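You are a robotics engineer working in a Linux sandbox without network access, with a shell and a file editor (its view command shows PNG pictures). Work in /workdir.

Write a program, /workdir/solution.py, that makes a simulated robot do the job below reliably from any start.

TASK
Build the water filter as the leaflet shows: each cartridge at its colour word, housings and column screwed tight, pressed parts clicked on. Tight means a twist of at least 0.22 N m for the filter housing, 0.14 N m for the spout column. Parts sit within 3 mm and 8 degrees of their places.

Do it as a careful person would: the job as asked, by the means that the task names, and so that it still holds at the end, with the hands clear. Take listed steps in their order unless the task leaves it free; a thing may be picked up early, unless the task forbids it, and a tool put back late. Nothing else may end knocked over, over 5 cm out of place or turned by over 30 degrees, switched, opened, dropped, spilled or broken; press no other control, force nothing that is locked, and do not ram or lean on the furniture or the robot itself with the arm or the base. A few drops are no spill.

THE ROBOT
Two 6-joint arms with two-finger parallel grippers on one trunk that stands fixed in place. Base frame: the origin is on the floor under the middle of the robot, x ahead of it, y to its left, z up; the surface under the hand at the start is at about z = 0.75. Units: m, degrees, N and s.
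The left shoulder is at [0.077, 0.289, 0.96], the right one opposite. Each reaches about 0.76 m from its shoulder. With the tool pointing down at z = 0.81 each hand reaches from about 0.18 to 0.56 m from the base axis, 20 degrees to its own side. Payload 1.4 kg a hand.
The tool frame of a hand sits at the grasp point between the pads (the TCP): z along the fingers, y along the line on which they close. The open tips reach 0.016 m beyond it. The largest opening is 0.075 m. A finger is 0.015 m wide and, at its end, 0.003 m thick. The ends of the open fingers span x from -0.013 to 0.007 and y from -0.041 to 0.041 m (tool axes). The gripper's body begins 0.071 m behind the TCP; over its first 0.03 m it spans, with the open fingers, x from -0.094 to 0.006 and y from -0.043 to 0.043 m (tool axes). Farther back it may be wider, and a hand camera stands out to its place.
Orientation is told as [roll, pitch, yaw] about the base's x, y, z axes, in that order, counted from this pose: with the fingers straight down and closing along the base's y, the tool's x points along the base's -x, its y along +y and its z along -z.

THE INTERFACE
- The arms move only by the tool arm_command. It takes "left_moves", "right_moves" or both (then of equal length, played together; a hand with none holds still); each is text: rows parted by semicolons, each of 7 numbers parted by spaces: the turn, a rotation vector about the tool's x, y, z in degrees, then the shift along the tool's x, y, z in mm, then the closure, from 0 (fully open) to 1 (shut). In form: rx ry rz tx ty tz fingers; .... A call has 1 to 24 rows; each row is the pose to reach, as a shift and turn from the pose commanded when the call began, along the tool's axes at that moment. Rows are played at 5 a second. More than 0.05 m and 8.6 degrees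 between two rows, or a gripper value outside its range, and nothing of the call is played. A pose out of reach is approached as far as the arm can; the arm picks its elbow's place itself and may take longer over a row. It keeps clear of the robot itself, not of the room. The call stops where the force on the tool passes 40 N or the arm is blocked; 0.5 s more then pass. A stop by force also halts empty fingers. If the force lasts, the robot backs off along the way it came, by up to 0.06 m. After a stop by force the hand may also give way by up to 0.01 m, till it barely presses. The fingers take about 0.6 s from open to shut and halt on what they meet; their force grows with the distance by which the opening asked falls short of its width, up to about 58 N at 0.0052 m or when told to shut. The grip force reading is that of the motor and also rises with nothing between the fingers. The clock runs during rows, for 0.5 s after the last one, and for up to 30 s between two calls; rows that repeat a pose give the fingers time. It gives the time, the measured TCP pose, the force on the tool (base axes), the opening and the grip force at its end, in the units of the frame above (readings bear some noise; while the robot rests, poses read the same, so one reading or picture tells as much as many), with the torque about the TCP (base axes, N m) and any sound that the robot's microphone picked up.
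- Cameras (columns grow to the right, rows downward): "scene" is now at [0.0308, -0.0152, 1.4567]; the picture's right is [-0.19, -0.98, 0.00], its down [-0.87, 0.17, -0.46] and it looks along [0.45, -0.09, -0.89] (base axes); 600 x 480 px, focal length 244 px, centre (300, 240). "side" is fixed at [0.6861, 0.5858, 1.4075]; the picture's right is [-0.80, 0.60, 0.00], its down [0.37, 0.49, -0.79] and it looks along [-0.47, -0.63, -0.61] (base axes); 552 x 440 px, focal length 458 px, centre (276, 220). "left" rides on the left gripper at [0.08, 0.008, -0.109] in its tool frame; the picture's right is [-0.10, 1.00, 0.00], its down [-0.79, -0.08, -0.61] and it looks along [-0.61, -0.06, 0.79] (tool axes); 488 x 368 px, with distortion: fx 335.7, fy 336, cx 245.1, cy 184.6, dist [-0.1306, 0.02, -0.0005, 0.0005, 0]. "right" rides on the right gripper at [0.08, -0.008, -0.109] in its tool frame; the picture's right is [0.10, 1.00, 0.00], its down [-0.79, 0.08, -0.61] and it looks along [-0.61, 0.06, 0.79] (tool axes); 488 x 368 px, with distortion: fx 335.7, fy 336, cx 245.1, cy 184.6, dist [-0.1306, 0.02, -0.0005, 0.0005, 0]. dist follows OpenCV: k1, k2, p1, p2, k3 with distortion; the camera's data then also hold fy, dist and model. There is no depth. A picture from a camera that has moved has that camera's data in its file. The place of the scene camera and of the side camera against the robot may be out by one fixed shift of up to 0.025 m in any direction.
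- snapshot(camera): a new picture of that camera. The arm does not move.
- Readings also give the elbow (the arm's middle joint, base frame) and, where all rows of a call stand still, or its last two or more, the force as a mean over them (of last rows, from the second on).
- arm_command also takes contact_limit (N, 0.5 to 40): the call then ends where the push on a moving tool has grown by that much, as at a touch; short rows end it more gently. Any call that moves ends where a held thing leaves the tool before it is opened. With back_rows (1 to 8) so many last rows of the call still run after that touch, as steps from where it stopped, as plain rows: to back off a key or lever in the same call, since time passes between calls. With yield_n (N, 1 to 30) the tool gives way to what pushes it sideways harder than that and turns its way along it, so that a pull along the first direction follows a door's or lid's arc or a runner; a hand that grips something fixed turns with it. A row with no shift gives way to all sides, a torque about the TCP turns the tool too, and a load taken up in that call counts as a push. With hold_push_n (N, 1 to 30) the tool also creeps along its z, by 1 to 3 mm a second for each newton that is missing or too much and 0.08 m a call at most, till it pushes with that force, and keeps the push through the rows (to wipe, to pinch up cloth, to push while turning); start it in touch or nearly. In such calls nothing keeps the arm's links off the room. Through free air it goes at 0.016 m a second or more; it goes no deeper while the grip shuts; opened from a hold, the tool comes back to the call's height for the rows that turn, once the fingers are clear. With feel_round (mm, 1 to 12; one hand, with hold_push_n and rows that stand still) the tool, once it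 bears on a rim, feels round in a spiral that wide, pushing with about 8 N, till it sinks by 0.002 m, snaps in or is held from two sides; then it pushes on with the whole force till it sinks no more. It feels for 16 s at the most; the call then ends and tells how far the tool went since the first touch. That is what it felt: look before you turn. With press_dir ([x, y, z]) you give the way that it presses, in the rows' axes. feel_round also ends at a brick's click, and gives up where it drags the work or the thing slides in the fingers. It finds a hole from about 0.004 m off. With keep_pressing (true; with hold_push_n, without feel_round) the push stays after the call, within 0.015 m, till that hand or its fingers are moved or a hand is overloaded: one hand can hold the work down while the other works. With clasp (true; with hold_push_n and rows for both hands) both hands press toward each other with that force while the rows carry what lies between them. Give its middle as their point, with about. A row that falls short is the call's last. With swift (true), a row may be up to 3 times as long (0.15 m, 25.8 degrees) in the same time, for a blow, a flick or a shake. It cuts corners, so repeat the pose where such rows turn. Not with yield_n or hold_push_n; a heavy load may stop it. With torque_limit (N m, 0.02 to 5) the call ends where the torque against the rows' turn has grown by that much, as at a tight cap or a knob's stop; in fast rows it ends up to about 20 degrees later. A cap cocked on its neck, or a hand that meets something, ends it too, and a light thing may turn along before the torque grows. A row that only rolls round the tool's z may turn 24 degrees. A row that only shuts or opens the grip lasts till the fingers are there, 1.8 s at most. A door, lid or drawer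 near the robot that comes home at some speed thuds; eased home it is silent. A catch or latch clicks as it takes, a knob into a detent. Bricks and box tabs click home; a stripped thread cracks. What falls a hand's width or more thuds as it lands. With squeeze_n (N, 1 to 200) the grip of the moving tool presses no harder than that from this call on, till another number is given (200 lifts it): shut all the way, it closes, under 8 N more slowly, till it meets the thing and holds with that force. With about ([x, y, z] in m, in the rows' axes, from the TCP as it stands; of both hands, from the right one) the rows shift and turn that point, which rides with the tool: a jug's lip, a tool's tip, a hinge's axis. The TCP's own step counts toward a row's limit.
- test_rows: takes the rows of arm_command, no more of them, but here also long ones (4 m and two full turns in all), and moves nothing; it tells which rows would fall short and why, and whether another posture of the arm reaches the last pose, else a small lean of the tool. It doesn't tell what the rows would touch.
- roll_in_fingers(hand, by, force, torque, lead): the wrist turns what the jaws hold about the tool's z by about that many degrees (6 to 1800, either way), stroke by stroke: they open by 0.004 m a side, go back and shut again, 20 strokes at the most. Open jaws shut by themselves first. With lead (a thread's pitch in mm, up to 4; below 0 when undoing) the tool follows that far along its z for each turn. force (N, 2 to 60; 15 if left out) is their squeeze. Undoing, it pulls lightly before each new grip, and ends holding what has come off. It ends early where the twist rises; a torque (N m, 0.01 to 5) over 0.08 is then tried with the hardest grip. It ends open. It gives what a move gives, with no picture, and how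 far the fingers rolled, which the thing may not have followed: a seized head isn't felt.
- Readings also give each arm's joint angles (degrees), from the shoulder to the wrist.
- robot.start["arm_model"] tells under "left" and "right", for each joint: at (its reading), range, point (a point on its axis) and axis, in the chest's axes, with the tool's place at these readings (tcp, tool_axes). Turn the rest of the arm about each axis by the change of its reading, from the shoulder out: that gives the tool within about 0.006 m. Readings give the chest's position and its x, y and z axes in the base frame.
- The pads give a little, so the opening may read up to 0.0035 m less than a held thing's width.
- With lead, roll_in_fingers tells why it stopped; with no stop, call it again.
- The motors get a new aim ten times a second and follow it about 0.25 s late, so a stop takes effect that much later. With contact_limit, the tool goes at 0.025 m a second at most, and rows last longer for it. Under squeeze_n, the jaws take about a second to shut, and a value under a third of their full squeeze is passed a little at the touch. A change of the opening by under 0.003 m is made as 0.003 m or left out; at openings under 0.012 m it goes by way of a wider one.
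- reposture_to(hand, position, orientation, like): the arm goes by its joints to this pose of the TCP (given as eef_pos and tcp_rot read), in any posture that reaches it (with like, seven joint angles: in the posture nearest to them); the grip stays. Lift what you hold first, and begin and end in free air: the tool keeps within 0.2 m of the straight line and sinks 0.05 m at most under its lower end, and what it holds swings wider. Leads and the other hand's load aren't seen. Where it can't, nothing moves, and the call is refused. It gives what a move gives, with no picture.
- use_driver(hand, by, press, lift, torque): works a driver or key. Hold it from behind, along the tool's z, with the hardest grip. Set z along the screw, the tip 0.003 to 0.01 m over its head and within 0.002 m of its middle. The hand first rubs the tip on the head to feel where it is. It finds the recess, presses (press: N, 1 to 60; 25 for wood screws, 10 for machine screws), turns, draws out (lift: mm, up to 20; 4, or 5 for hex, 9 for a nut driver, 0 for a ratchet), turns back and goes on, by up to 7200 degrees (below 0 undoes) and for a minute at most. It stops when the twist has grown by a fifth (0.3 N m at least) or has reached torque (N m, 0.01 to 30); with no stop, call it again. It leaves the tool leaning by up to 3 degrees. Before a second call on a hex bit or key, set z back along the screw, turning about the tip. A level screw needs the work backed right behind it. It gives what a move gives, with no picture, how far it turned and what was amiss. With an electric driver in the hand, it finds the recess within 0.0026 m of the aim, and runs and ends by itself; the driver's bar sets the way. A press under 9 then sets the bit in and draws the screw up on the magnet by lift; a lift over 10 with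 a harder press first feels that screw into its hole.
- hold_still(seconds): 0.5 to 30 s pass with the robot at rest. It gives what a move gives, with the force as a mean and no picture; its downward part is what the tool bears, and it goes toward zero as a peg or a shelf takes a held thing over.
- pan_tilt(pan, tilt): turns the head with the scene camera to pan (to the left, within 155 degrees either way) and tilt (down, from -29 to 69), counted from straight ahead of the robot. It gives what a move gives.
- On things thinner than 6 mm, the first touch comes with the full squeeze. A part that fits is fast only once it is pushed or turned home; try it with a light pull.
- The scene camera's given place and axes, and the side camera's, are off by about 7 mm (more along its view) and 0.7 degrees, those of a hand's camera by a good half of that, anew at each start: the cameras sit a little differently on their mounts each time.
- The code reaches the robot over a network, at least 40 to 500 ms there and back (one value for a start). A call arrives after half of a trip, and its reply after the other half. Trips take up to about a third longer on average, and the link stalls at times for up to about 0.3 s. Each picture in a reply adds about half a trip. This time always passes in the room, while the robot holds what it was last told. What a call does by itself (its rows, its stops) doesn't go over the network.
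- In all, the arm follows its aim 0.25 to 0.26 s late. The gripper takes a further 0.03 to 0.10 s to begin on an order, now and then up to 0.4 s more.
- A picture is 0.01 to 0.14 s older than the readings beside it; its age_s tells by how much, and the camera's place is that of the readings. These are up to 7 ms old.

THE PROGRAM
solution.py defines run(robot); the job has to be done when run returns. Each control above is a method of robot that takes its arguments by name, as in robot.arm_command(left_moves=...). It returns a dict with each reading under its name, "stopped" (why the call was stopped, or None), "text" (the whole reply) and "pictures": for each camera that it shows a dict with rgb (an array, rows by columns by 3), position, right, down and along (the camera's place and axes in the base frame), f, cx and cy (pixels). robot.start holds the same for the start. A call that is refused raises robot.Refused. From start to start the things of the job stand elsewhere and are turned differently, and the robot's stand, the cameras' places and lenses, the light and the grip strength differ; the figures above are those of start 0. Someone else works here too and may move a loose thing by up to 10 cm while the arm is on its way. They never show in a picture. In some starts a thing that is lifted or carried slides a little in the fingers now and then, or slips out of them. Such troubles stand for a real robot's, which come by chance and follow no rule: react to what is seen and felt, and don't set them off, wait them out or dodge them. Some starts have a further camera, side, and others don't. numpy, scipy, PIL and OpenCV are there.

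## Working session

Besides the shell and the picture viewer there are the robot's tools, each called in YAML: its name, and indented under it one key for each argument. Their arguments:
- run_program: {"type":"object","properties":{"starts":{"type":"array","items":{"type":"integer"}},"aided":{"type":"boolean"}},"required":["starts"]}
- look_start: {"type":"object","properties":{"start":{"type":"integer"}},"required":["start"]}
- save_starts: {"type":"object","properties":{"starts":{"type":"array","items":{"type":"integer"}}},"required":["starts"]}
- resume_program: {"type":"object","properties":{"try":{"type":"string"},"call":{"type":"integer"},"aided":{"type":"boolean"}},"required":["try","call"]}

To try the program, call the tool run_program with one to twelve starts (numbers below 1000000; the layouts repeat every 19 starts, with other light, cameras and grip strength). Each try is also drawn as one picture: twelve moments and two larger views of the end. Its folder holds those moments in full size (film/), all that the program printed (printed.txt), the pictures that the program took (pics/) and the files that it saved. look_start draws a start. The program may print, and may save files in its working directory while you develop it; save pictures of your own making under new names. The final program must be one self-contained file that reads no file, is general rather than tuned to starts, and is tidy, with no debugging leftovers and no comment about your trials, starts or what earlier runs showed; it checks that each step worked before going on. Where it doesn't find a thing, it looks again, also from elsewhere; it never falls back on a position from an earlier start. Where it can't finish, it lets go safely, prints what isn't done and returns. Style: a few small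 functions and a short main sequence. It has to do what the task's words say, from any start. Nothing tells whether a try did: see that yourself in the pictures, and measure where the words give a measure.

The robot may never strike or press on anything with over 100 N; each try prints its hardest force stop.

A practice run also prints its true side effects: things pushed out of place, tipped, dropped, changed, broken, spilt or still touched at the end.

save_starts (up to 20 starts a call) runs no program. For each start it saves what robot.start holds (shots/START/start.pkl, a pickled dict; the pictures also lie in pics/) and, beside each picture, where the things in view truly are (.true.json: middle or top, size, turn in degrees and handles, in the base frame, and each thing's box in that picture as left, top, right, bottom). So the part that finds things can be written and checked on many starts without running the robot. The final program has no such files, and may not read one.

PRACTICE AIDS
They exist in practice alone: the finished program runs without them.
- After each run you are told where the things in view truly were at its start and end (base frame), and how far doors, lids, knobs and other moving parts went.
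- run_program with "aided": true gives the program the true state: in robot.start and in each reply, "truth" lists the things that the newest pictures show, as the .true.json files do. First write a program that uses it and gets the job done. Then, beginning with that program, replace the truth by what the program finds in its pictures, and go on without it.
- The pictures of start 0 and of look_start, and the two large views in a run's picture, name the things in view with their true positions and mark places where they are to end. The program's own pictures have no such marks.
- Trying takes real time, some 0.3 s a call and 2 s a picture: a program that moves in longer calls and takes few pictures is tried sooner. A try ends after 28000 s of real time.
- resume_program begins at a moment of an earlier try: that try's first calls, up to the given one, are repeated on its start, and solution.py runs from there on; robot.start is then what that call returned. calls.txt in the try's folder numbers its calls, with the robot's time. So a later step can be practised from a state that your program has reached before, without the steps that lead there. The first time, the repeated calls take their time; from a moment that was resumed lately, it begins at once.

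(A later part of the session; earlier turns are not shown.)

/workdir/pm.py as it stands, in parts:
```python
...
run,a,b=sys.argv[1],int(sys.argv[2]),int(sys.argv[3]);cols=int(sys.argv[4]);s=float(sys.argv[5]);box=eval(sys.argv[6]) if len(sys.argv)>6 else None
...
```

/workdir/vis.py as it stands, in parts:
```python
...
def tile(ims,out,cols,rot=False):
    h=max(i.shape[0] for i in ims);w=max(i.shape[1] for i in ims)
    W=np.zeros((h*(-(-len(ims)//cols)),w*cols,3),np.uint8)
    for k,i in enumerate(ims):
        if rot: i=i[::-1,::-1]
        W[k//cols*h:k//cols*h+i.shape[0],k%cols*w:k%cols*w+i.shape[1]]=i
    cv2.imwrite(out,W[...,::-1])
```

run_program:
  starts: [300,301,302,303,304,305,306,307,308,309,310,311]

```text
start 300: the program ran to its end; ended at 1537 s after 675 calls; force stops 0; side effects: none; picture: runs/038_start300/film.png
truly, at the start (base frame, m): filter base middle [0.4, -0.04, 0.776], turned -90.0 degrees; housing seal middle [0.421, -0.238, 0.763], turned -88.0 degrees; sediment cartridge middle [0.349, 0.255, 0.808], turned -88.0 degrees; cartridge cap middle [0.251, 0.341, 0.761], turned -88.0 degrees; housing seal middle [0.425, -0.328, 0.763], turned -88.0 degrees; carbon cartridge middle [0.353, 0.165, 0.808], turned -88.0 degrees; cartridge cap middle [0.254, 0.251, 0.761], turned -88.0 degrees; housing seal middle [0.428, -0.418, 0.763], turned -88.0 degrees; mineral cartridge middle [0.345, 0.345, 0.808], turned -88.0 degrees; cartridge cap middle [0.258, 0.161, 0.761], turned -88.0 degrees; inlet strainer middle [0.221, -0.235, 0.764], turned -88.0 degrees; flow limiter middle [0.316, -0.231, 0.764], turned -88.0 degrees; filter housing middle [0.421, 0.355, 0.82], turned 141.0 degrees; filter housing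 middle [0.449, 0.259, 0.82], turned -88.0 degrees; filter housing middle [0.453, 0.169, 0.82], turned -88.0 degrees; inlet elbow middle [0.231, -0.299, 0.772], turned -88.0 degrees
truly, at the end (base frame, m): filter base middle [0.396, -0.039, 0.776], turned -88.0 degrees; housing seal middle [0.421, -0.119, 0.782], turned -130.0 degrees; sediment cartridge middle [0.417, 0.043, 0.834], turned -118.0 degrees; cartridge cap middle [0.417, 0.043, 0.887], turned -178.0 degrees; housing seal middle [0.419, -0.039, 0.782], turned 17.0 degrees; carbon cartridge middle [0.419, -0.038, 0.834], turned -118.0 degrees; cartridge cap middle [0.419, -0.038, 0.887], turned -133.0 degrees; housing seal middle [0.417, 0.043, 0.782], turned 18.0 degrees; mineral cartridge middle [0.421, -0.12, 0.834], turned -149.0 degrees; inlet strainer middle [0.354, 0.0, 0.79], turned -28.0 degrees; flow limiter middle [0.357, -0.081, 0.79], turned -57.0 degrees; filter housing middle [0.416, 0.044, 0.851], turned 88.0 degrees; filter housing middle [0.419, -0.038, 0.851], turned -127.0 degrees; filter housing middle [0.422, -0.12, 0.851], turned -96.0 degrees; inlet elbow middle [0.347, 0.001, 0.799], turned -88.0 degrees; spout column middle [0.356, -0.081, 0.817], turned 34.0 degrees

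start 301: the program ran to its end; ended at 1708 s after 783 calls; force stops 0; side effects: none; picture: runs/038_start301/film.png
truly, at the start (base frame, m): filter base middle [0.462, -0.044, 0.776], turned -88.0 degrees; housing seal middle [0.505, -0.245, 0.763], turned -90.0 degrees; sediment cartridge middle [0.393, 0.251, 0.808], turned -2.0 degrees; cartridge cap middle [0.3, 0.159, 0.761], turned -2.0 degrees; housing seal middle [0.495, -0.332, 0.763], turned 86.0 degrees; carbon cartridge middle [0.483, 0.248, 0.808], turned -2.0 degrees; cartridge cap middle [0.39, 0.156, 0.761], turned -2.0 degrees; housing seal middle [0.474, -0.431, 0.761], turned -176.0 degrees; mineral cartridge middle [0.303, 0.254, 0.808], turned -2.0 degrees; cartridge cap middle [0.48, 0.153, 0.761], turned -2.0 degrees; inlet strainer middle [0.305, -0.235, 0.764], turned -90.0 degrees; flow limiter middle [0.4, -0.235, 0.764], turned -90.0 degrees; filter housing middle [0.307, 0.354, 0.82], turned -2.0 degrees; filter housing middle [0.625, 0.292, 0.816], turned 99.0 degrees; filter housing middle [0.487, 0.348, 0.82], turned -2.0 degrees; inlet elbow middle [0.313, -0.3, 0.772], turned -90.0 degrees
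truly, at the end (base frame, m): filter base middle [0.448, -0.042, 0.776], turned -89.0 degrees; housing seal middle [0.473, -0.124, 0.782], turned -151.0 degrees; sediment cartridge middle [0.469, 0.04, 0.834], turned -18.0 degrees; cartridge cap middle [0.469, 0.039, 0.887], turned 13.0 degrees; housing seal middle [0.472, -0.041, 0.782], turned 103.0 degrees; carbon cartridge middle [0.471, -0.041, 0.834], turned -47.0 degrees; cartridge cap middle [0.473, -0.125, 0.887], turned -32.0 degrees; housing seal middle [0.47, 0.04, 0.782], turned -57.0 degrees; mineral cartridge middle [0.473, -0.124, 0.834], turned -92.0 degrees; cartridge cap middle [0.471, -0.042, 0.887], turned -32.0 degrees; inlet strainer middle [0.407, -0.002, 0.79], turned -64.0 degrees; flow limiter middle [0.408, -0.084, 0.79], turned -62.0 degrees; filter housing middle [0.47, 0.04, 0.851], turned -54.0 degrees; filter housing middle [0.473, -0.124, 0.851], turned 59.0 degrees; filter housing middle [0.471, -0.042, 0.851], turned -47.0 degrees; inlet elbow middle [0.399, -0.002, 0.799], turned -88.0 degrees

start 302: the program ran to its end; ended at 1670 s after 804 calls; force stops 0; side effects: none; picture: runs/038_start302/film.png
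truly, at the start (base frame, m): filter base middle [0.45, -0.04, 0.776], turned -90.0 degrees; housing seal middle [0.497, -0.216, 0.762], turned 16.0 degrees; sediment cartridge middle [0.4, 0.255, 0.808], turned -90.0 degrees; cartridge cap middle [0.305, 0.345, 0.761], turned -90.0 degrees; housing seal middle [0.562, -0.132, 0.752], turned 13.0 degrees; carbon cartridge middle [0.4, 0.165, 0.808], turned -90.0 degrees; cartridge cap middle [0.305, 0.255, 0.761], turned -90.0 degrees; housing seal middle [0.478, -0.381, 0.762], turned 38.0 degrees; mineral cartridge middle [0.4, 0.345, 0.808], turned -90.0 degrees; cartridge cap middle [0.305, 0.165, 0.761], turned -90.0 degrees; inlet strainer middle [0.305, -0.235, 0.764], turned -90.0 degrees; flow limiter middle [0.4, -0.235, 0.764], turned -90.0 degrees; filter housing middle [0.592, 0.348, 0.816], turned 23.0 degrees; filter housing middle [0.486, 0.316, 0.82], turned -141.0 degrees; filter housing middle [0.5, 0.165, 0.82], turned -90.0 degrees; inlet elbow middle [0.313, -0.3, 0.772], turned -90.0 degrees
truly, at the end (base frame, m): filter base middle [0.446, -0.04, 0.776], turned -88.0 degrees; housing seal middle [0.471, -0.121, 0.782], turned -41.0 degrees; sediment cartridge middle [0.467, 0.043, 0.834], turned -121.0 degrees; cartridge cap middle [0.468, 0.042, 0.887], turned -150.0 degrees; housing seal middle [0.47, -0.039, 0.782], turned -16.0 degrees; carbon cartridge middle [0.469, -0.04, 0.834], turned -121.0 degrees; cartridge cap middle [0.47, -0.04, 0.887], turned -91.0 degrees; housing seal middle [0.467, 0.043, 0.782], turned 152.0 degrees; mineral cartridge middle [0.471, -0.121, 0.834], turned -151.0 degrees; cartridge cap middle [0.471, -0.122, 0.887], turned -136.0 degrees; inlet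 strainer middle [0.404, 0.001, 0.79], turned -60.0 degrees; flow limiter middle [0.407, -0.081, 0.79], turned -73.0 degrees; filter housing middle [0.467, 0.043, 0.851], turned -19.0 degrees; filter housing middle [0.469, -0.039, 0.851], turned 172.0 degrees; filter housing middle [0.472, -0.121, 0.851], turned -99.0 degrees; inlet elbow middle [0.397, 0.0, 0.799], turned -87.0 degrees

start 303: the program ran to its end; ended at 1694 s after 799 calls; force stops 0; side effects: none; picture: runs/038_start303/film.png
truly, at the start (base frame, m): filter base middle [0.5, -0.14, 0.776], turned -90.0 degrees; housing seal middle [0.611, -0.219, 0.752], turned 175.0 degrees; sediment cartridge middle [0.426, 0.152, 0.808], turned -89.0 degrees; cartridge cap middle [0.33, 0.24, 0.761], turned -89.0 degrees; housing seal middle [0.565, -0.355, 0.764], turned -63.0 degrees; carbon cartridge middle [0.428, 0.062, 0.808], turned -89.0 degrees; cartridge cap middle [0.331, 0.15, 0.761], turned -89.0 degrees; housing seal middle [0.512, -0.529, 0.762], turned -113.0 degrees; mineral cartridge middle [0.425, 0.242, 0.808], turned -89.0 degrees; cartridge cap middle [0.333, 0.06, 0.761], turned -89.0 degrees; inlet strainer middle [0.332, -0.334, 0.764], turned -91.0 degrees; flow limiter middle [0.427, -0.335, 0.764], turned -91.0 degrees; filter housing middle [0.506, 0.244, 0.82], turned -127.0 degrees; filter housing middle [0.526, 0.153, 0.82], turned -89.0 degrees; filter housing middle [0.528, 0.063, 0.82], turned -89.0 degrees; inlet elbow middle [0.339, -0.399, 0.772], turned -91.0 degrees
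truly, at the end (base frame, m): filter base middle [0.495, -0.142, 0.776], turned -92.0 degrees; housing seal middle [0.518, -0.143, 0.782], turned -132.0 degrees; sediment cartridge middle [0.52, -0.06, 0.834], turned -104.0 degrees; cartridge cap middle [0.52, -0.06, 0.887], turned -119.0 degrees; housing seal middle [0.515, -0.225, 0.782], turned 27.0 degrees; carbon cartridge middle [0.519, -0.143, 0.834], turned -119.0 degrees; cartridge cap middle [0.519, -0.142, 0.887], turned -103.0 degrees; housing seal middle [0.522, -0.06, 0.782], turned -6.0 degrees; mineral cartridge middle [0.516, -0.224, 0.834], turned -104.0 degrees; cartridge cap middle [0.516, -0.224, 0.887], turned -119.0 degrees; filter housing middle [0.521, -0.061, 0.851], turned -137.0 degrees; filter housing middle [0.518, -0.143, 0.851], turned -98.0 degrees; filter housing middle [0.515, -0.224, 0.851], turned -113.0 degrees; inlet elbow middle [0.449, -0.099, 0.799], turned -93.0 degrees; spout column middle [0.453, -0.181, 0.817], turned -46.0 degrees; swivel spout middle [0.424, -0.18, 0.885], turned -93.0 degrees

start 304: the program ran to its end; ended at 1526 s after 653 calls; force stops 0; side effects: none; picture: runs/038_start304/film.png
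truly, at the start (base frame, m): filter base middle [0.35, -0.09, 0.776], turned -90.0 degrees; housing seal middle [0.384, -0.273, 0.76], turned 130.0 degrees; sediment cartridge middle [0.3, 0.205, 0.808], turned -90.0 degrees; cartridge cap middle [0.205, 0.295, 0.761], turned -90.0 degrees; housing seal middle [0.411, -0.383, 0.763], turned -91.0 degrees; carbon cartridge middle [0.3, 0.115, 0.808], turned -90.0 degrees; cartridge cap middle [0.205, 0.205, 0.761], turned -90.0 degrees; housing seal middle [0.384, -0.475, 0.762], turned -113.0 degrees; mineral cartridge middle [0.3, 0.295, 0.808], turned -90.0 degrees; cartridge cap middle [0.205, 0.115, 0.761], turned -90.0 degrees; inlet strainer middle [0.213, -0.28, 0.764], turned -91.0 degrees; flow limiter middle [0.308, -0.281, 0.764], turned -91.0 degrees; filter housing middle [0.425, 0.299, 0.82], turned -16.0 degrees; filter housing middle [0.519, 0.199, 0.816], turned 158.0 degrees; filter housing middle [0.4, 0.115, 0.82], turned -90.0 degrees; inlet elbow middle [0.22, -0.345, 0.772], turned -91.0 degrees
truly, at the end (base frame, m): filter base middle [0.34, -0.091, 0.776], turned -89.0 degrees; housing seal middle [0.364, -0.173, 0.782], turned 87.0 degrees; sediment cartridge middle [0.361, -0.008, 0.834], turned -104.0 degrees; cartridge cap middle [0.361, -0.008, 0.887], turned -17.0 degrees; housing seal middle [0.363, -0.091, 0.782], turned 15.0 degrees; carbon cartridge middle [0.362, -0.09, 0.834], turned -137.0 degrees; cartridge cap middle [0.361, -0.09, 0.887], turned 148.0 degrees; housing seal middle [0.362, -0.009, 0.782], turned 10.0 degrees; mineral cartridge middle [0.364, -0.172, 0.834], turned -119.0 degrees; cartridge cap middle [0.363, -0.172, 0.887], turned -166.0 degrees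; inlet strainer middle [0.299, -0.05, 0.79], turned 121.0 degrees; flow limiter middle [0.3, -0.133, 0.79], turned 18.0 degrees; filter housing middle [0.362, -0.009, 0.851], turned -58.0 degrees; filter housing middle [0.363, -0.091, 0.851], turned 117.0 degrees; filter housing middle [0.364, -0.173, 0.851], turned -98.0 degrees; inlet elbow middle [0.291, -0.051, 0.799], turned -89.0 degrees
Stopped: the fingers missed the column. Not mounted: column, knob, spout

start 305: the program ran to its end; ended at 1984 s after 836 calls; force stops 0; side effects: none; picture: runs/038_start305/film.png
truly, at the start (base frame, m): filter base middle [0.55, -0.14, 0.776], turned -90.0 degrees; housing seal middle [0.59, -0.348, 0.763], turned -91.0 degrees; sediment cartridge middle [0.49, 0.153, 0.808], turned -88.0 degrees; cartridge cap middle [0.392, 0.239, 0.761], turned -88.0 degrees; housing seal middle [0.664, -0.197, 0.752], turned 16.0 degrees; carbon cartridge middle [0.493, 0.063, 0.808], turned -88.0 degrees; cartridge cap middle [0.395, 0.149, 0.761], turned -88.0 degrees; housing seal middle [0.586, -0.528, 0.763], turned -91.0 degrees; mineral cartridge middle [0.486, 0.243, 0.808], turned -88.0 degrees; cartridge cap middle [0.398, 0.059, 0.761], turned -88.0 degrees; inlet strainer middle [0.391, -0.334, 0.764], turned -91.0 degrees; flow limiter middle [0.486, -0.336, 0.764], turned -91.0 degrees; filter housing middle [0.609, 0.269, 0.82], turned -164.0 degrees; filter housing middle [0.59, 0.157, 0.82], turned -88.0 degrees; filter housing middle [0.593, 0.067, 0.82], turned -88.0 degrees; inlet elbow middle [0.397, -0.399, 0.772], turned -91.0 degrees
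truly, at the end (base frame, m): filter base middle [0.546, -0.139, 0.776], turned -90.0 degrees; housing seal middle [0.57, -0.22, 0.782], turned -13.0 degrees; sediment cartridge middle [0.569, -0.057, 0.834], turned -103.0 degrees; cartridge cap middle [0.569, -0.058, 0.887], turned -118.0 degrees; housing seal middle [0.568, -0.057, 0.782], turned 15.0 degrees; carbon cartridge middle [0.569, -0.138, 0.834], turned -104.0 degrees; cartridge cap middle [0.57, -0.138, 0.887], turned -119.0 degrees; housing seal middle [0.569, -0.139, 0.782], turned -4.0 degrees; mineral cartridge middle [0.571, -0.221, 0.834], turned -103.0 degrees; cartridge cap middle [0.571, -0.221, 0.887], turned -133.0 degrees; filter housing middle [0.569, -0.057, 0.851], turned 171.0 degrees; filter housing middle [0.569, -0.139, 0.851], turned -139.0 degrees; filter housing middle [0.57, -0.221, 0.851], turned -98.0 degrees; inlet elbow middle [0.498, -0.098, 0.799], turned -89.0 degrees; spout column middle [0.506, -0.18, 0.817], turned -133.0 degrees; swivel spout middle [0.477, -0.18, 0.885], turned -90.0 degrees

start 306: the program ran to its end; ended at 1450 s after 677 calls; force stops 0; side effects: none; picture: runs/038_start306/film.png
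truly, at the start (base frame, m): filter base middle [0.5, -0.14, 0.776], turned -90.0 degrees; housing seal middle [0.555, -0.345, 0.763], turned -90.0 degrees; sediment cartridge middle [0.45, 0.155, 0.808], turned -90.0 degrees; cartridge cap middle [0.355, 0.245, 0.761], turned -90.0 degrees; housing seal middle [0.555, -0.435, 0.763], turned -90.0 degrees; carbon cartridge middle [0.45, 0.065, 0.808], turned -90.0 degrees; cartridge cap middle [0.355, 0.155, 0.761], turned -90.0 degrees; housing seal middle [0.545, -0.55, 0.761], turned -75.0 degrees; mineral cartridge middle [0.45, 0.245, 0.808], turned -90.0 degrees; cartridge cap middle [0.355, 0.065, 0.761], turned -90.0 degrees; inlet strainer middle [0.355, -0.335, 0.764], turned -90.0 degrees; flow limiter middle [0.45, -0.335, 0.764], turned -90.0 degrees; filter housing middle [0.527, 0.238, 0.82], turned -117.0 degrees; filter housing middle [0.658, 0.18, 0.816], turned 36.0 degrees; filter housing middle [0.55, 0.065, 0.82], turned -90.0 degrees; inlet elbow middle [0.363, -0.4, 0.772], turned -90.0 degrees
truly, at the end (base frame, m): filter base middle [0.495, -0.138, 0.776], turned -88.0 degrees; housing seal middle [0.521, -0.22, 0.782], turned -13.0 degrees; sediment cartridge middle [0.514, -0.055, 0.834], turned -120.0 degrees; cartridge cap middle [0.515, -0.056, 0.887], turned -121.0 degrees; housing seal middle [0.518, -0.137, 0.782], turned 6.0 degrees; carbon cartridge middle [0.518, -0.138, 0.834], turned -121.0 degrees; cartridge cap middle [0.518, -0.138, 0.887], turned -135.0 degrees; housing seal middle [0.514, -0.056, 0.782], turned 65.0 degrees; mineral cartridge middle [0.521, -0.219, 0.834], turned -121.0 degrees; cartridge cap middle [0.521, -0.219, 0.887], turned -120.0 degrees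; inlet strainer middle [0.452, -0.099, 0.79], turned -60.0 degrees; flow limiter middle [0.456, -0.181, 0.79], turned -60.0 degrees; filter housing middle [0.515, -0.055, 0.851], turned -128.0 degrees; filter housing middle [0.518, -0.137, 0.851], turned 10.0 degrees; filter housing middle [0.522, -0.219, 0.851], turned -100.0 degrees; inlet elbow middle [0.445, -0.099, 0.799], turned -86.0 degrees

start 307: the program ran to its end; ended at 1536 s after 650 calls; force stops 0; side effects: none; picture: runs/038_start307/film.png
truly, at the start (base frame, m): filter base middle [0.45, -0.09, 0.776], turned -90.0 degrees; housing seal middle [0.505, -0.295, 0.763], turned -90.0 degrees; sediment cartridge middle [0.4, 0.254, 0.808], turned 175.0 degrees; cartridge cap middle [0.328, 0.313, 0.761], turned -94.0 degrees; housing seal middle [0.505, -0.385, 0.763], turned -90.0 degrees; carbon cartridge middle [0.41, 0.126, 0.808], turned -94.0 degrees; cartridge cap middle [0.322, 0.223, 0.761], turned -94.0 degrees; housing seal middle [0.518, -0.474, 0.763], turned -113.0 degrees; mineral cartridge middle [0.423, 0.306, 0.808], turned -94.0 degrees; cartridge cap middle [0.315, 0.133, 0.761], turned -94.0 degrees; inlet strainer middle [0.305, -0.285, 0.764], turned -90.0 degrees; flow limiter middle [0.4, -0.285, 0.764], turned -90.0 degrees; filter housing middle [0.523, 0.299, 0.82], turned -94.0 degrees; filter housing middle [0.516, 0.209, 0.82], turned -94.0 degrees; filter housing middle [0.51, 0.119, 0.82], turned -94.0 degrees; inlet elbow middle [0.313, -0.35, 0.772], turned -90.0 degrees
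truly, at the end (base frame, m): filter base middle [0.447, -0.087, 0.776], turned -89.0 degrees; housing seal middle [0.471, -0.169, 0.782], turned -127.0 degrees; sediment cartridge middle [0.469, -0.005, 0.834], turned 160.0 degrees; cartridge cap middle [0.469, -0.006, 0.887], turned -124.0 degrees; housing seal middle [0.47, -0.087, 0.782], turned 13.0 degrees; carbon cartridge middle [0.471, -0.087, 0.834], turned -126.0 degrees; cartridge cap middle [0.47, -0.086, 0.887], turned -124.0 degrees; housing seal middle [0.469, -0.005, 0.782], turned -3.0 degrees; mineral cartridge middle [0.472, -0.169, 0.834], turned -64.0 degrees; cartridge cap middle [0.472, -0.169, 0.887], turned -140.0 degrees; filter housing middle [0.469, -0.005, 0.851], turned -118.0 degrees; filter housing middle [0.47, -0.087, 0.851], turned -107.0 degrees; filter housing middle [0.472, -0.169, 0.851], turned -104.0 degrees; inlet elbow middle [0.399, -0.047, 0.799], turned -90.0 degrees; spout column middle [0.407, -0.129, 0.817], turned -88.0 degrees; swivel spout middle [0.378, -0.129, 0.885], turned -89.0 degrees

start 308: the program ran to its end; ended at 1428 s after 673 calls; force stops 0; side effects: none; picture: runs/038_start308/film.png
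truly, at the start (base frame, m): filter base middle [0.45, -0.04, 0.776], turned -90.0 degrees; housing seal middle [0.505, -0.245, 0.763], turned -90.0 degrees; sediment cartridge middle [0.39, 0.289, 0.808], turned -13.0 degrees; cartridge cap middle [0.305, 0.345, 0.761], turned -90.0 degrees; housing seal middle [0.505, -0.335, 0.763], turned -90.0 degrees; carbon cartridge middle [0.4, 0.165, 0.808], turned -90.0 degrees; cartridge cap middle [0.305, 0.255, 0.761], turned -90.0 degrees; housing seal middle [0.505, -0.425, 0.763], turned -90.0 degrees; mineral cartridge middle [0.4, 0.345, 0.808], turned -90.0 degrees; cartridge cap middle [0.305, 0.165, 0.761], turned -90.0 degrees; inlet strainer middle [0.305, -0.235, 0.764], turned -90.0 degrees; flow limiter middle [0.4, -0.235, 0.764], turned -90.0 degrees; filter housing middle [0.623, 0.341, 0.816], turned 94.0 degrees; filter housing middle [0.5, 0.255, 0.82], turned -90.0 degrees; filter housing middle [0.5, 0.165, 0.82], turned -90.0 degrees; inlet elbow middle [0.313, -0.3, 0.772], turned -90.0 degrees
truly, at the end (base frame, m): filter base middle [0.446, -0.039, 0.776], turned -91.0 degrees; housing seal middle [0.468, -0.122, 0.782], turned -133.0 degrees; sediment cartridge middle [0.469, 0.043, 0.834], turned -42.0 degrees; cartridge cap middle [0.47, 0.042, 0.887], turned -150.0 degrees; housing seal middle [0.468, -0.039, 0.782], turned 18.0 degrees; carbon cartridge middle [0.468, -0.039, 0.834], turned -124.0 degrees; cartridge cap middle [0.468, -0.038, 0.887], turned -93.0 degrees; housing seal middle [0.47, 0.043, 0.782], turned 91.0 degrees; mineral cartridge middle [0.468, -0.121, 0.834], turned -75.0 degrees; inlet strainer middle [0.405, 0.002, 0.79], turned -62.0 degrees; flow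 limiter middle [0.404, -0.08, 0.79], turned -58.0 degrees; filter housing middle [0.47, 0.043, 0.851], turned 74.0 degrees; filter housing middle [0.469, -0.039, 0.851], turned -129.0 degrees; filter housing middle [0.468, -0.121, 0.851], turned -99.0 degrees; inlet elbow middle [0.398, 0.002, 0.799], turned -89.0 degrees; spout column middle [0.404, -0.08, 0.817], turned -89.0 degrees

start 309: the program ran to its end; ended at 1847 s after 842 calls; force stops 0; side effects: none; picture: runs/038_start309/film.png
truly, at the start (base frame, m): filter base middle [0.387, -0.032, 0.776], turned 3.0 degrees; housing seal middle [0.378, -0.204, 0.76], turned 30.0 degrees; sediment cartridge middle [0.3, 0.303, 0.808], turned -93.0 degrees; cartridge cap middle [0.21, 0.398, 0.761], turned -93.0 degrees; housing seal middle [0.405, -0.285, 0.763], turned -90.0 degrees; carbon cartridge middle [0.296, 0.213, 0.808], turned -93.0 degrees; cartridge cap middle [0.205, 0.308, 0.761], turned -93.0 degrees; housing seal middle [0.405, -0.375, 0.763], turned -90.0 degrees; mineral cartridge middle [0.305, 0.393, 0.808], turned -93.0 degrees; cartridge cap middle [0.201, 0.218, 0.761], turned -93.0 degrees; inlet strainer middle [0.205, -0.185, 0.764], turned -90.0 degrees; flow limiter middle [0.3, -0.185, 0.764], turned -90.0 degrees; filter housing middle [0.428, 0.479, 0.816], turned -66.0 degrees; filter housing middle [0.4, 0.298, 0.82], turned -93.0 degrees; filter housing middle [0.395, 0.208, 0.82], turned -93.0 degrees; inlet elbow middle [0.213, -0.25, 0.772], turned -90.0 degrees
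truly, at the end (base frame, m): filter base middle [0.387, -0.031, 0.776], turned 4.0 degrees; housing seal middle [0.303, -0.014, 0.782], turned 10.0 degrees; sediment cartridge middle [0.304, -0.014, 0.834], turned -139.0 degrees; cartridge cap middle [0.386, -0.009, 0.887], turned 118.0 degrees; housing seal middle [0.385, -0.008, 0.782], turned -120.0 degrees; carbon cartridge middle [0.385, -0.009, 0.834], turned -108.0 degrees; cartridge cap middle [0.467, -0.003, 0.887], turned 27.0 degrees; housing seal middle [0.468, -0.004, 0.782], turned 16.0 degrees; mineral cartridge middle [0.467, -0.003, 0.834], turned -138.0 degrees; cartridge cap middle [0.304, -0.014, 0.887], turned 161.0 degrees; flow limiter middle [0.43, -0.07, 0.79], turned -166.0 degrees; filter housing middle [0.467, -0.003, 0.851], turned -121.0 degrees; filter housing middle [0.385, -0.008, 0.851], turned -87.0 degrees; filter housing middle [0.303, -0.013, 0.851], turned 169.0 degrees; inlet elbow middle [0.349, -0.082, 0.799], turned 4.0 degrees; spout column middle [0.43, -0.069, 0.817], turned 21.0 degrees

start 310: the program ran to its end; ended at 1391 s after 675 calls; force stops 0; side effects: none; picture: runs/038_start310/film.png
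truly, at the start (base frame, m): filter base middle [0.45, -0.19, 0.776], turned -90.0 degrees; housing seal middle [0.463, -0.371, 0.76], turned 65.0 degrees; sediment cartridge middle [0.4, 0.105, 0.808], turned -90.0 degrees; cartridge cap middle [0.305, 0.195, 0.761], turned -90.0 degrees; housing seal middle [0.489, -0.484, 0.763], turned -90.0 degrees; carbon cartridge middle [0.4, 0.015, 0.808], turned -90.0 degrees; cartridge cap middle [0.305, 0.105, 0.761], turned -90.0 degrees; housing seal middle [0.489, -0.596, 0.763], turned 170.0 degrees; mineral cartridge middle [0.4, 0.195, 0.808], turned -90.0 degrees; cartridge cap middle [0.305, 0.015, 0.761], turned -90.0 degrees; inlet strainer middle [0.289, -0.385, 0.764], turned -90.0 degrees; flow limiter middle [0.384, -0.384, 0.764], turned -90.0 degrees; filter housing middle [0.489, 0.184, 0.82], turned -179.0 degrees; filter housing middle [0.617, 0.101, 0.816], turned -116.0 degrees; filter housing middle [0.5, 0.015, 0.82], turned -90.0 degrees; inlet elbow middle [0.297, -0.45, 0.772], turned -90.0 degrees
truly, at the end (base frame, m): filter base middle [0.445, -0.192, 0.776], turned -92.0 degrees; housing seal middle [0.464, -0.275, 0.782], turned 146.0 degrees; sediment cartridge middle [0.471, -0.11, 0.834], turned -121.0 degrees; cartridge cap middle [0.471, -0.111, 0.887], turned -119.0 degrees; housing seal middle [0.468, -0.193, 0.782], turned 3.0 degrees; carbon cartridge middle [0.468, -0.193, 0.834], turned -119.0 degrees; cartridge cap middle [0.467, -0.192, 0.887], turned -134.0 degrees; housing seal middle [0.47, -0.111, 0.782], turned -93.0 degrees; mineral cartridge middle [0.464, -0.274, 0.834], turned -119.0 degrees; cartridge cap middle [0.463, -0.275, 0.887], turned -135.0 degrees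; inlet strainer middle [0.406, -0.149, 0.79], turned 0.0 degrees; flow limiter middle [0.402, -0.23, 0.79], turned -79.0 degrees; filter housing middle [0.468, -0.193, 0.851], turned 149.0 degrees; filter housing middle [0.471, -0.111, 0.851], turned -143.0 degrees; filter housing middle [0.464, -0.275, 0.851], turned -98.0 degrees; inlet elbow middle [0.398, -0.149, 0.799], turned -92.0 degrees

start 311: the program ran to its end; ended at 1476 s after 694 calls; force stops 0; side effects: none; picture: runs/038_start311/film.png
truly, at the start (base frame, m): filter base middle [0.552, -0.147, 0.776], turned -89.0 degrees; housing seal middle [0.623, -0.35, 0.762], turned 33.0 degrees; sediment cartridge middle [0.492, 0.163, 0.808], turned -95.0 degrees; cartridge cap middle [0.406, 0.262, 0.761], turned -95.0 degrees; housing seal middle [0.605, -0.435, 0.763], turned -90.0 degrees; carbon cartridge middle [0.484, 0.074, 0.808], turned -95.0 degrees; cartridge cap middle [0.398, 0.172, 0.761], turned -95.0 degrees; housing seal middle [0.645, -0.523, 0.764], turned 17.0 degrees; mineral cartridge middle [0.501, 0.253, 0.808], turned -95.0 degrees; cartridge cap middle [0.389, 0.083, 0.761], turned -95.0 degrees; inlet strainer middle [0.405, -0.335, 0.764], turned -90.0 degrees; flow limiter middle [0.5, -0.335, 0.764], turned -90.0 degrees; filter housing middle [0.712, 0.237, 0.816], turned 32.0 degrees; filter housing middle [0.592, 0.222, 0.82], turned -106.0 degrees; filter housing middle [0.583, 0.064, 0.82], turned -95.0 degrees; inlet elbow middle [0.413, -0.4, 0.772], turned -90.0 degrees
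truly, at the end (base frame, m): filter base middle [0.55, -0.146, 0.776], turned -88.0 degrees; housing seal middle [0.573, -0.146, 0.782], turned 115.0 degrees; sediment cartridge middle [0.569, -0.063, 0.834], turned -110.0 degrees; cartridge cap middle [0.57, -0.064, 0.887], turned -131.0 degrees; housing seal middle [0.576, -0.228, 0.782], turned -14.0 degrees; carbon cartridge middle [0.572, -0.146, 0.834], turned -125.0 degrees; cartridge cap middle [0.572, -0.146, 0.887], turned -139.0 degrees; housing seal middle [0.569, -0.063, 0.782], turned 110.0 degrees; mineral cartridge middle [0.575, -0.227, 0.834], turned -136.0 degrees; cartridge cap middle [0.575, -0.228, 0.887], turned -125.0 degrees; inlet strainer middle [0.508, -0.106, 0.79], turned -60.0 degrees; filter housing middle [0.57, -0.064, 0.851], turned 6.0 degrees; filter housing middle [0.573, -0.146, 0.851], turned -175.0 degrees; filter housing middle [0.576, -0.227, 0.851], turned -106.0 degrees; inlet elbow middle [0.5, -0.107, 0.799], turned -86.0 degrees; spout column middle [0.51, -0.189, 0.817], turned -46.0 degrees
```

```bash
cd /workdir; ls runs/038_start300/film | tail -5; cat pm.py; cat > ends.py <<'E'
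import sys,glob,json,numpy as np,cv2
from PIL import Image
from vis import tile
ims=[]
for d in sorted(glob.glob(f'runs/{sys.argv[1]}_*')):
    f=sorted(glob.glob(d+'/pics/*.png'))[-1];im=np.array(Image.open(f).convert('RGB'))[::-1,::-1]
    im=np.ascontiguousarray(np.clip(im*(210/np.percentile(im,97)),0,255).astype(np.uint8));cv2.putText(im,d[-3:],(4,18),0,.6,(255,255,0),2);ims.append(im)
tile(ims,'v/a.png',4)
E
python3 ends.py 038; python3 -c "
from PIL import Image
im=Image.open('runs/038_start304/film.png');print(im.size)"
```

```text
07_797s.png
08_932s.png
09_1091s.png
10_1351s.png
11_1537s.png
import sys,glob,cv2,numpy as np
from PIL import Image
from vis import tile
run,a,b=sys.argv[1],int(sys.argv[2]),int(sys.argv[3]);cols=int(sys.argv[4]);s=float(sys.argv[5]);box=eval(sys.argv[6]) if len(sys.argv)>6 else None
F=sorted(glob.glob(f'runs/{run}/pics/*.png'))[a:b or None];ims=[]
for f in F:
    im=np.array(Image.open(f).convert('RGB'))[::-1,::-1]
    if box: im=im[box[1]:box[3],box[0]:box[2]]
    im=np.clip(im*200./np.percentile(im,97),0,255).astype(np.uint8);im=cv2.resize(im,None,fx=s,fy=s,interpolation=cv2.INTER_CUBIC);cv2.putText(im,f.split('/')[-1][:-4],(4,18),0,.6,(255,255,0),2);ims.append(im)
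tile(ims,'v/a.png',cols)
(1280, 1000)
```

View /workdir/v/a.png

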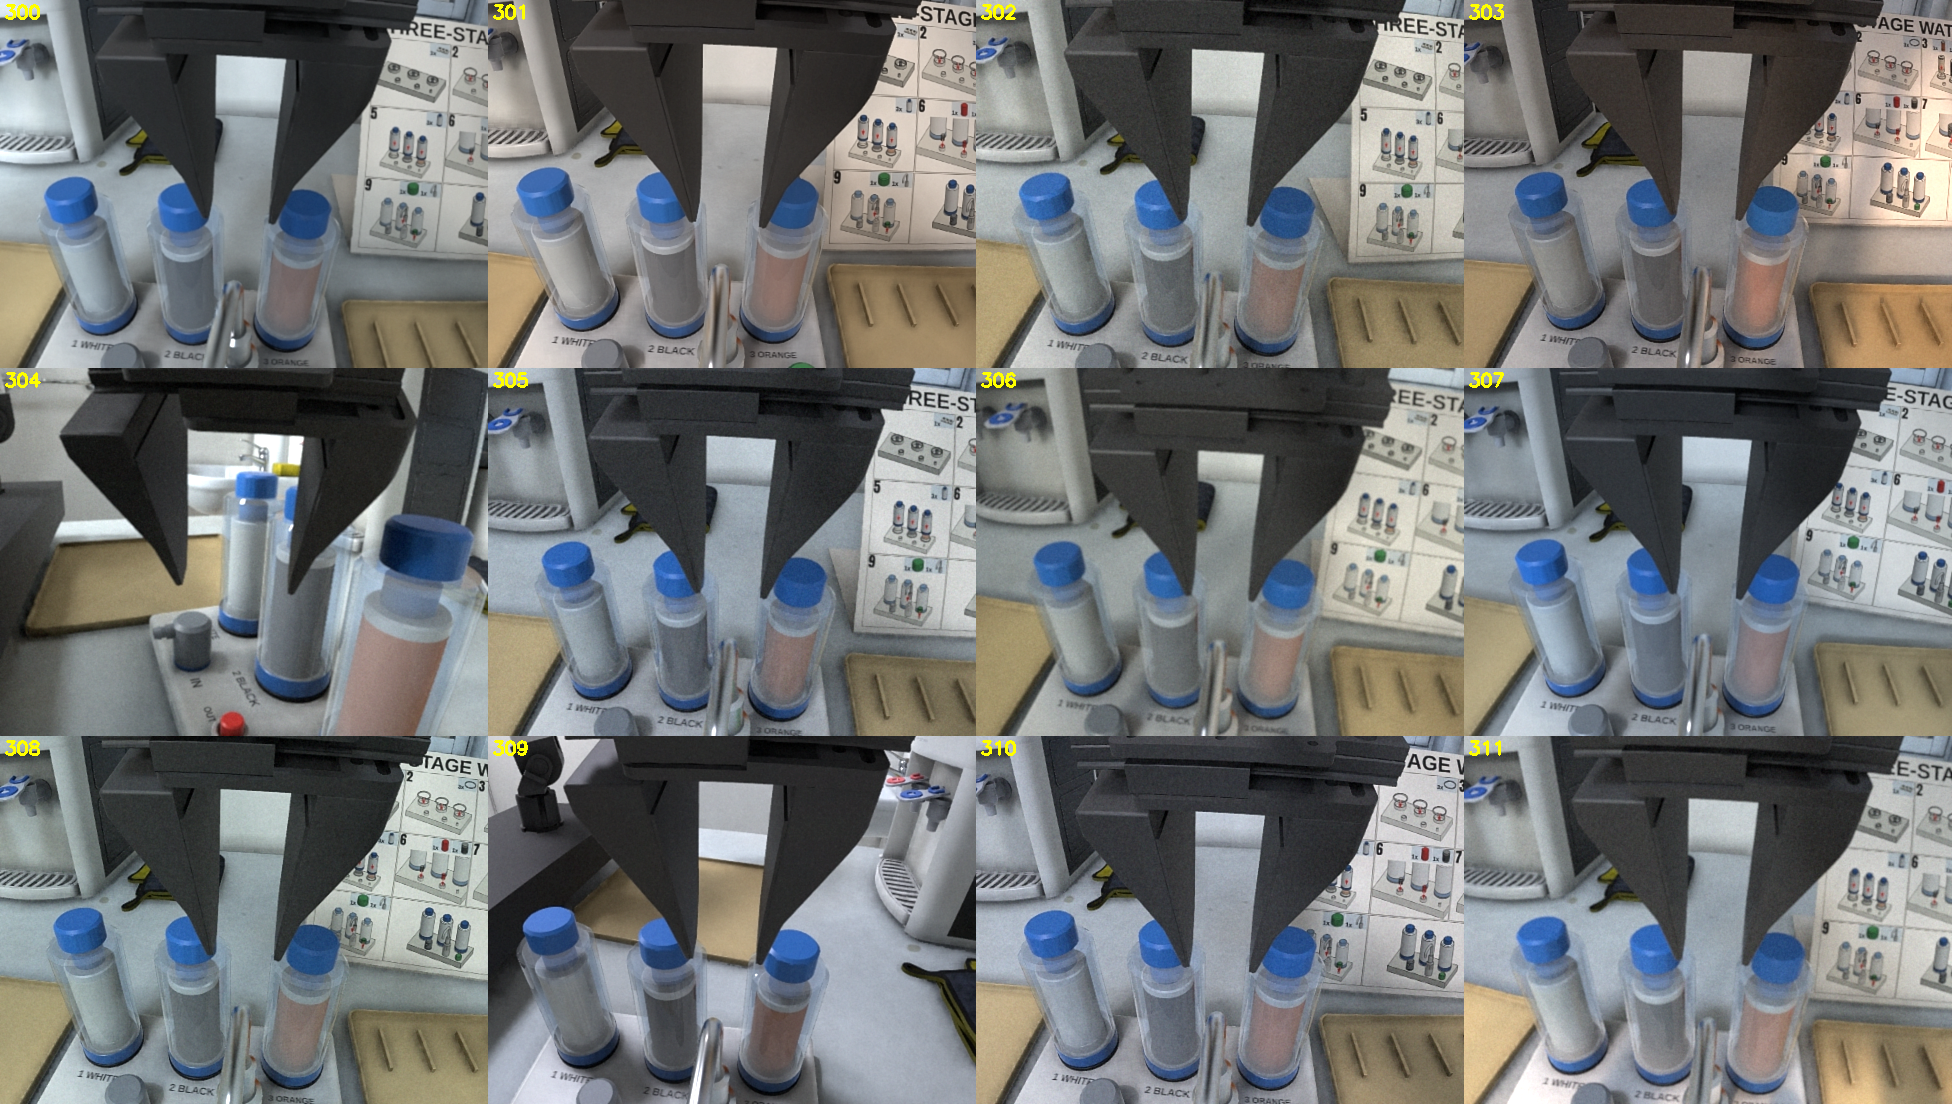

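View /workdir/runs/038_start304/film.png

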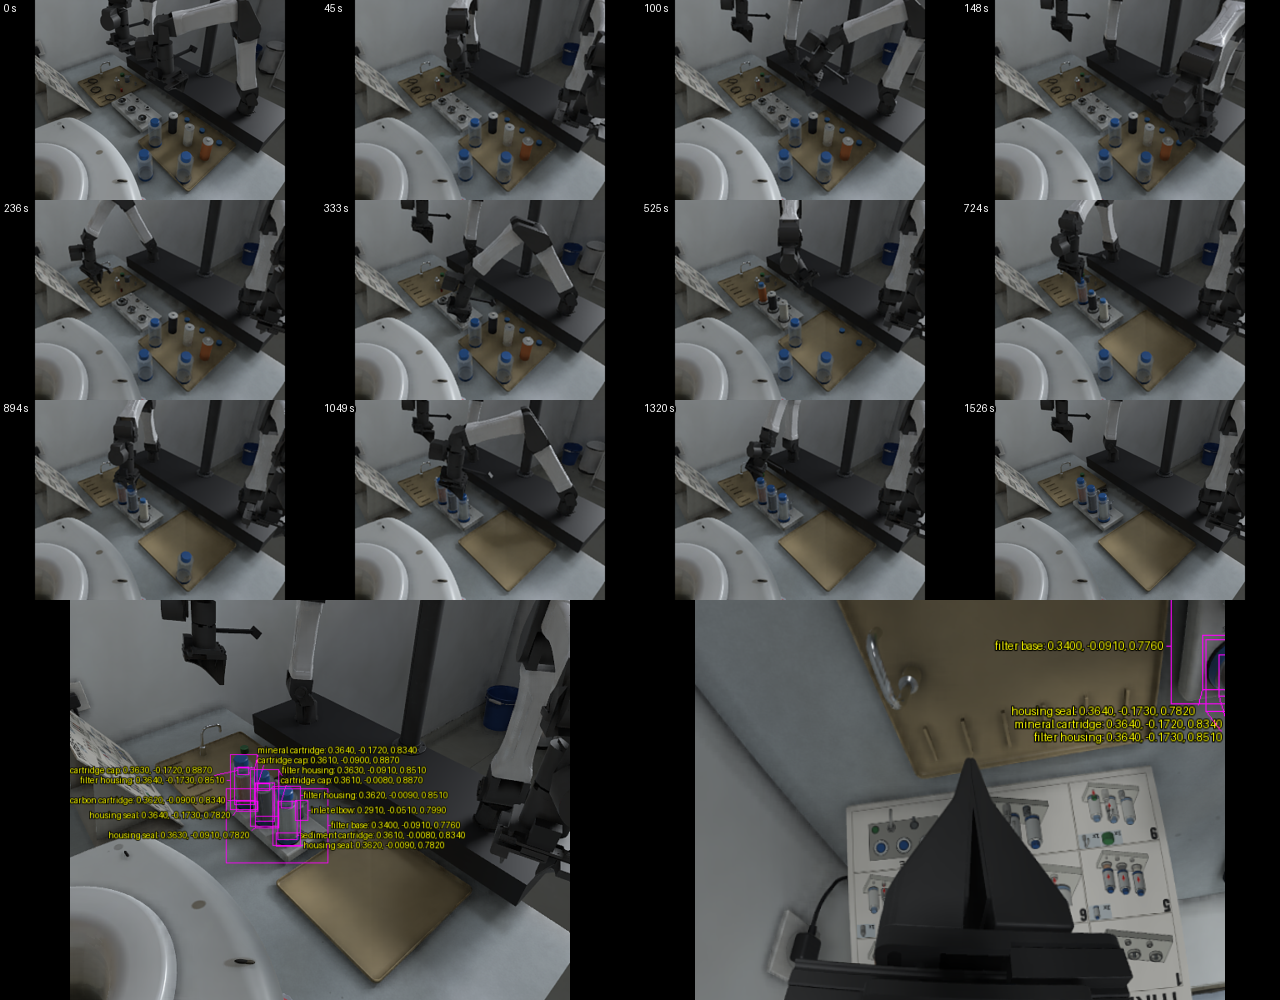

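```bash
cd /workdir && ls runs/038_start304/pics/*.png | wc -l; tail -135 runs/038_start304/calls.txt | awk '{printf "%s:%s%s ", $1,$2,($4=="snapshot"?"S":"")}'; python3 pm.py 038_start304 -30 0 6 .66
```

```text
127
519:1264.0 520:1264.3S 521:1266.5 522:1268.4 523:1274.4 524:1277.4 525:1277.7S 526:1280.9 527:1282.8 528:1284.5 529:1286.4 530:1288.2 531:1289.5 532:1291.1 533:1292.6 534:1294.2 535:1295.8 536:1296.9 537:1298.3 538:1300.1 539:1300.4S 540:1309.2 541:1313.0 542:1316.2 543:1316.6S 544:1318.7 545:1320.3 546:1320.6S 547:1322.1 548:1324.4 549:1326.4 550:1326.6S 551:1333.1 552:1335.8 553:1336.0S 554:1338.6 555:1340.9 556:1342.6 557:1344.2 558:1346.1 559:1347.9 560:1349.5 561:1351.5 562:1353.2 563:1354.6 564:1356.6 565:1358.8 566:1360.8 567:1362.7 568:1364.7 569:1366.5 570:1368.3 571:1370.6 572:1373.3 573:1375.9 574:1378.3 575:1380.7 576:1383.1 577:1385.0 578:1386.5 579:1388.9 580:1390.5 581:1392.0 582:1393.2 583:1394.6 584:1396.8 585:1405.2 586:1406.2 587:1406.4S 588:1409.2 589:1410.5 590:1414.3 591:1415.5 592:1416.4 593:1418.0 594:1419.6 595:1420.8 596:1421.8 597:1426.0 598:1426.3S 599:1429.2 600:1430.4 601:1434.1 602:1435.3 603:1436.3 604:1437.9 605:1439.5 606:1440.6 607:1441.6 608:1445.2 609:1445.4S 610:1448.4 611:1449.6 612:1453.4 613:1454.6 614:1455.5 615:1457.1 616:1458.7 617:1459.9 618:1460.8 619:1464.7 620:1465.0S 621:1467.9 622:1469.1 623:1472.8 624:1474.0 625:1475.0 626:1476.5 627:1478.1 628:1479.3 629:1480.3 630:1484.2 631:1484.5S 632:1487.5 633:1488.8 634:1492.5 635:1493.7 636:1494.7 637:1496.2 638:1497.8 639:1499.0 640:1500.1 641:1504.1 642:1504.4S 643:1507.4 644:1508.5 645:1512.3 646:1513.5 647:1514.5 648:1516.0 649:1517.6 650:1518.8 651:1519.8 652:1524.8 653:1526.0 
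```

View /workdir/v/a.png

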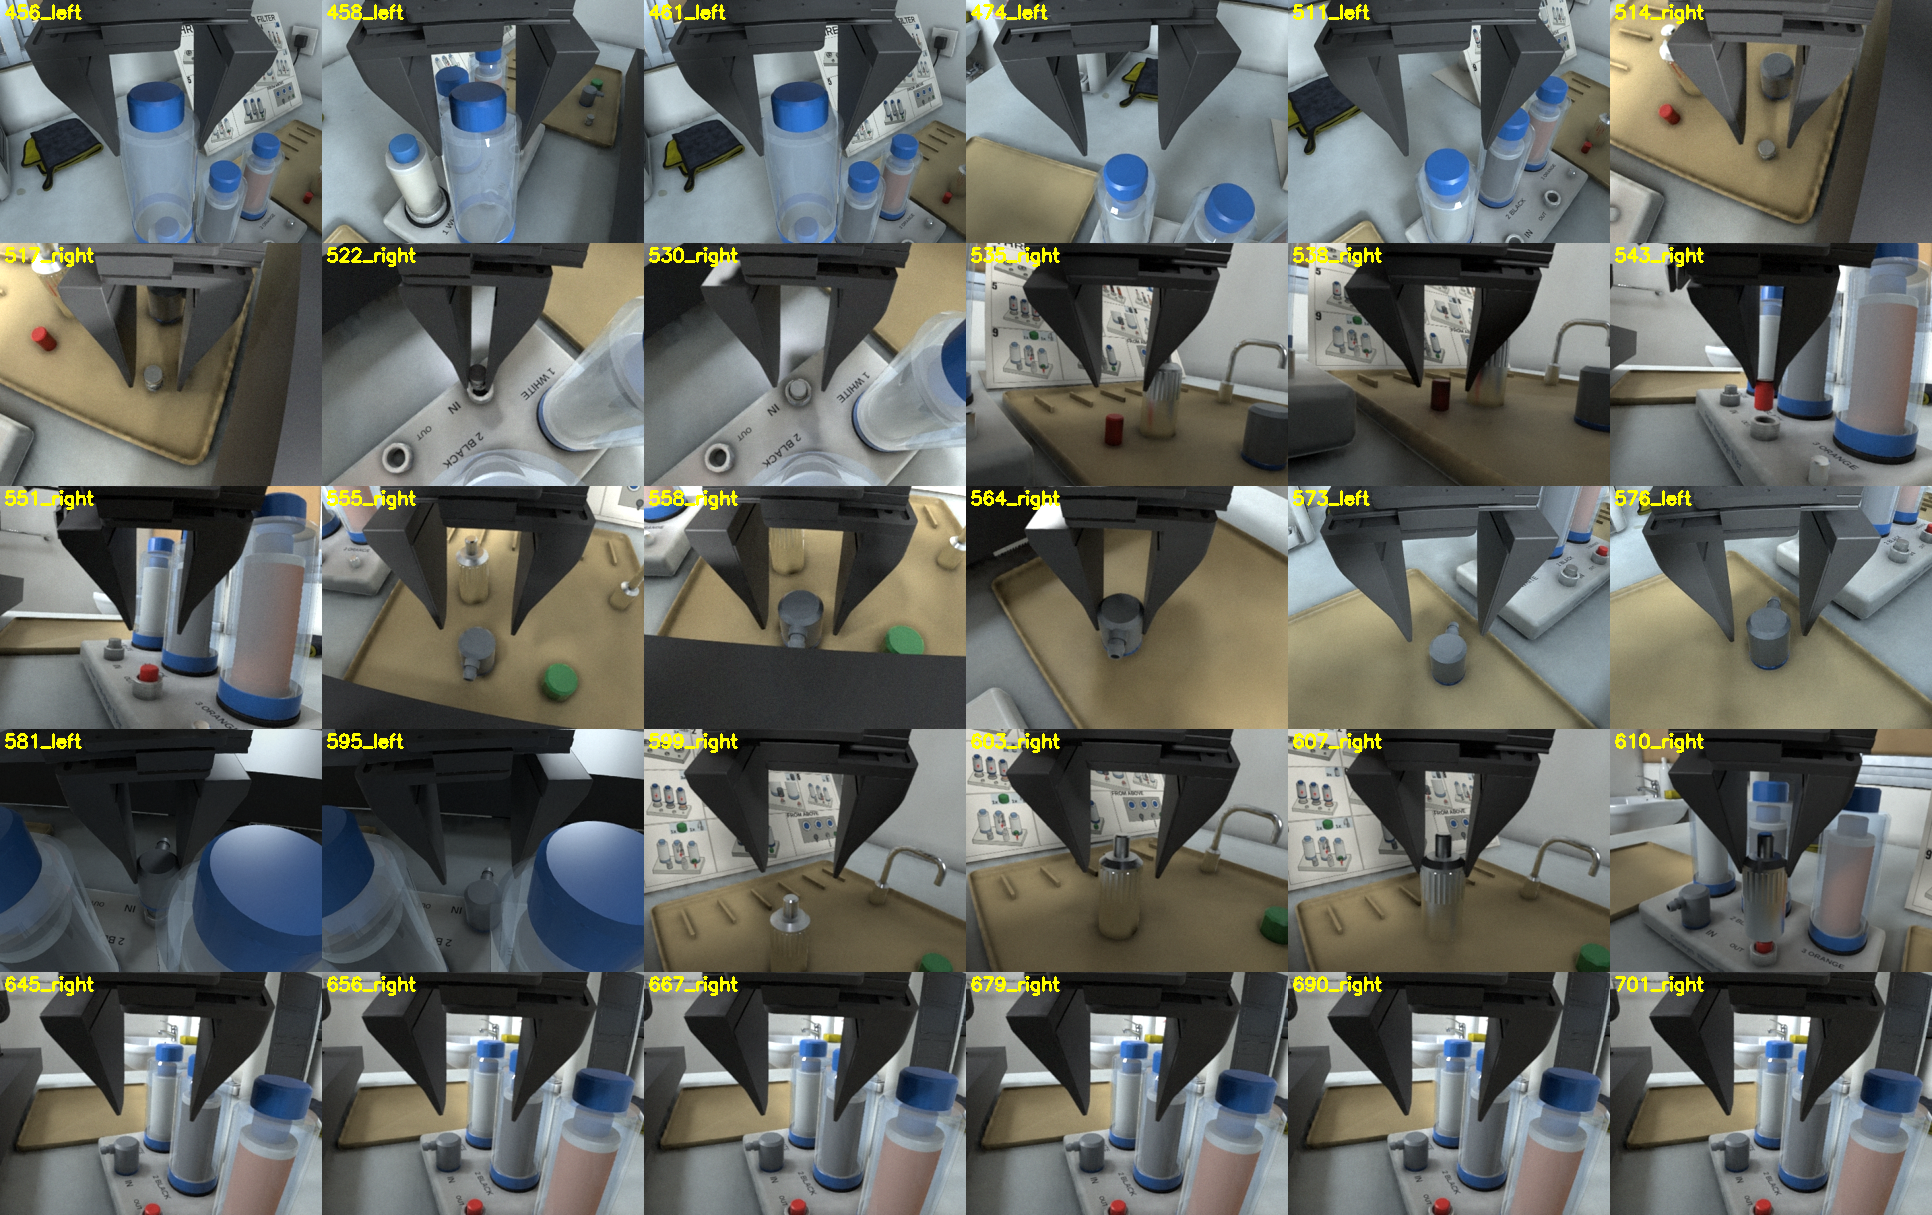

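```bash
cd /workdir && ls runs/038_start304/film; python3 - <<'E'
import glob,cv2,numpy as np
from PIL import Image
from vis import tile
ims=[]
for n in ('603','607','610'):
    im=np.array(Image.open(f'runs/038_start304/pics/{n}_right.png').convert('RGB'))[::-1,::-1][110:368,110:370]
    ims.append(cv2.resize(np.clip(im*200./np.percentile(im,97),0,255).astype(np.uint8),(624,620),interpolation=cv2.INTER_CUBIC))
for f in sorted(glob.glob('runs/038_start304/film/*'))[-3:]:
    im=np.array(Image.open(f).convert('RGB'));h,w=im.shape[:2];im=im[int(.2*h):int(.7*h),int(.15*w):int(.55*w)]
    ims.append(cv2.resize(np.clip(im*200./np.percentile(im,97),0,255).astype(np.uint8),(624,620),interpolation=cv2.INTER_CUBIC))
tile(ims,'v/a.png',3)
E
cat runs/038_start304/printed.txt; cat runs/038_start304/pics/610_right.json
```

```text
00_0s.png
01_45s.png
02_100s.png
03_148s.png
04_236s.png
05_333s.png
06_525s.png
07_724s.png
08_894s.png
09_1049s.png
10_1320s.png
11_1526s.png
Stopped: the fingers missed the column. Not mounted: column, knob, spout
{"position": [0.1872, -0.2106, 0.9158], "right": [-0.5624, 0.8252, -0.0517], "down": [0.2514, 0.2304, 0.9401], "along": [0.7877, 0.5157, -0.3371], "f": 335.7, "cx": 245.1, "cy": 184.6, "fy": 336.0, "dist": [-0.1306, 0.02, -0.0005, 0.0005, 0], "model": "radial", "age_s": 0.098}
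```

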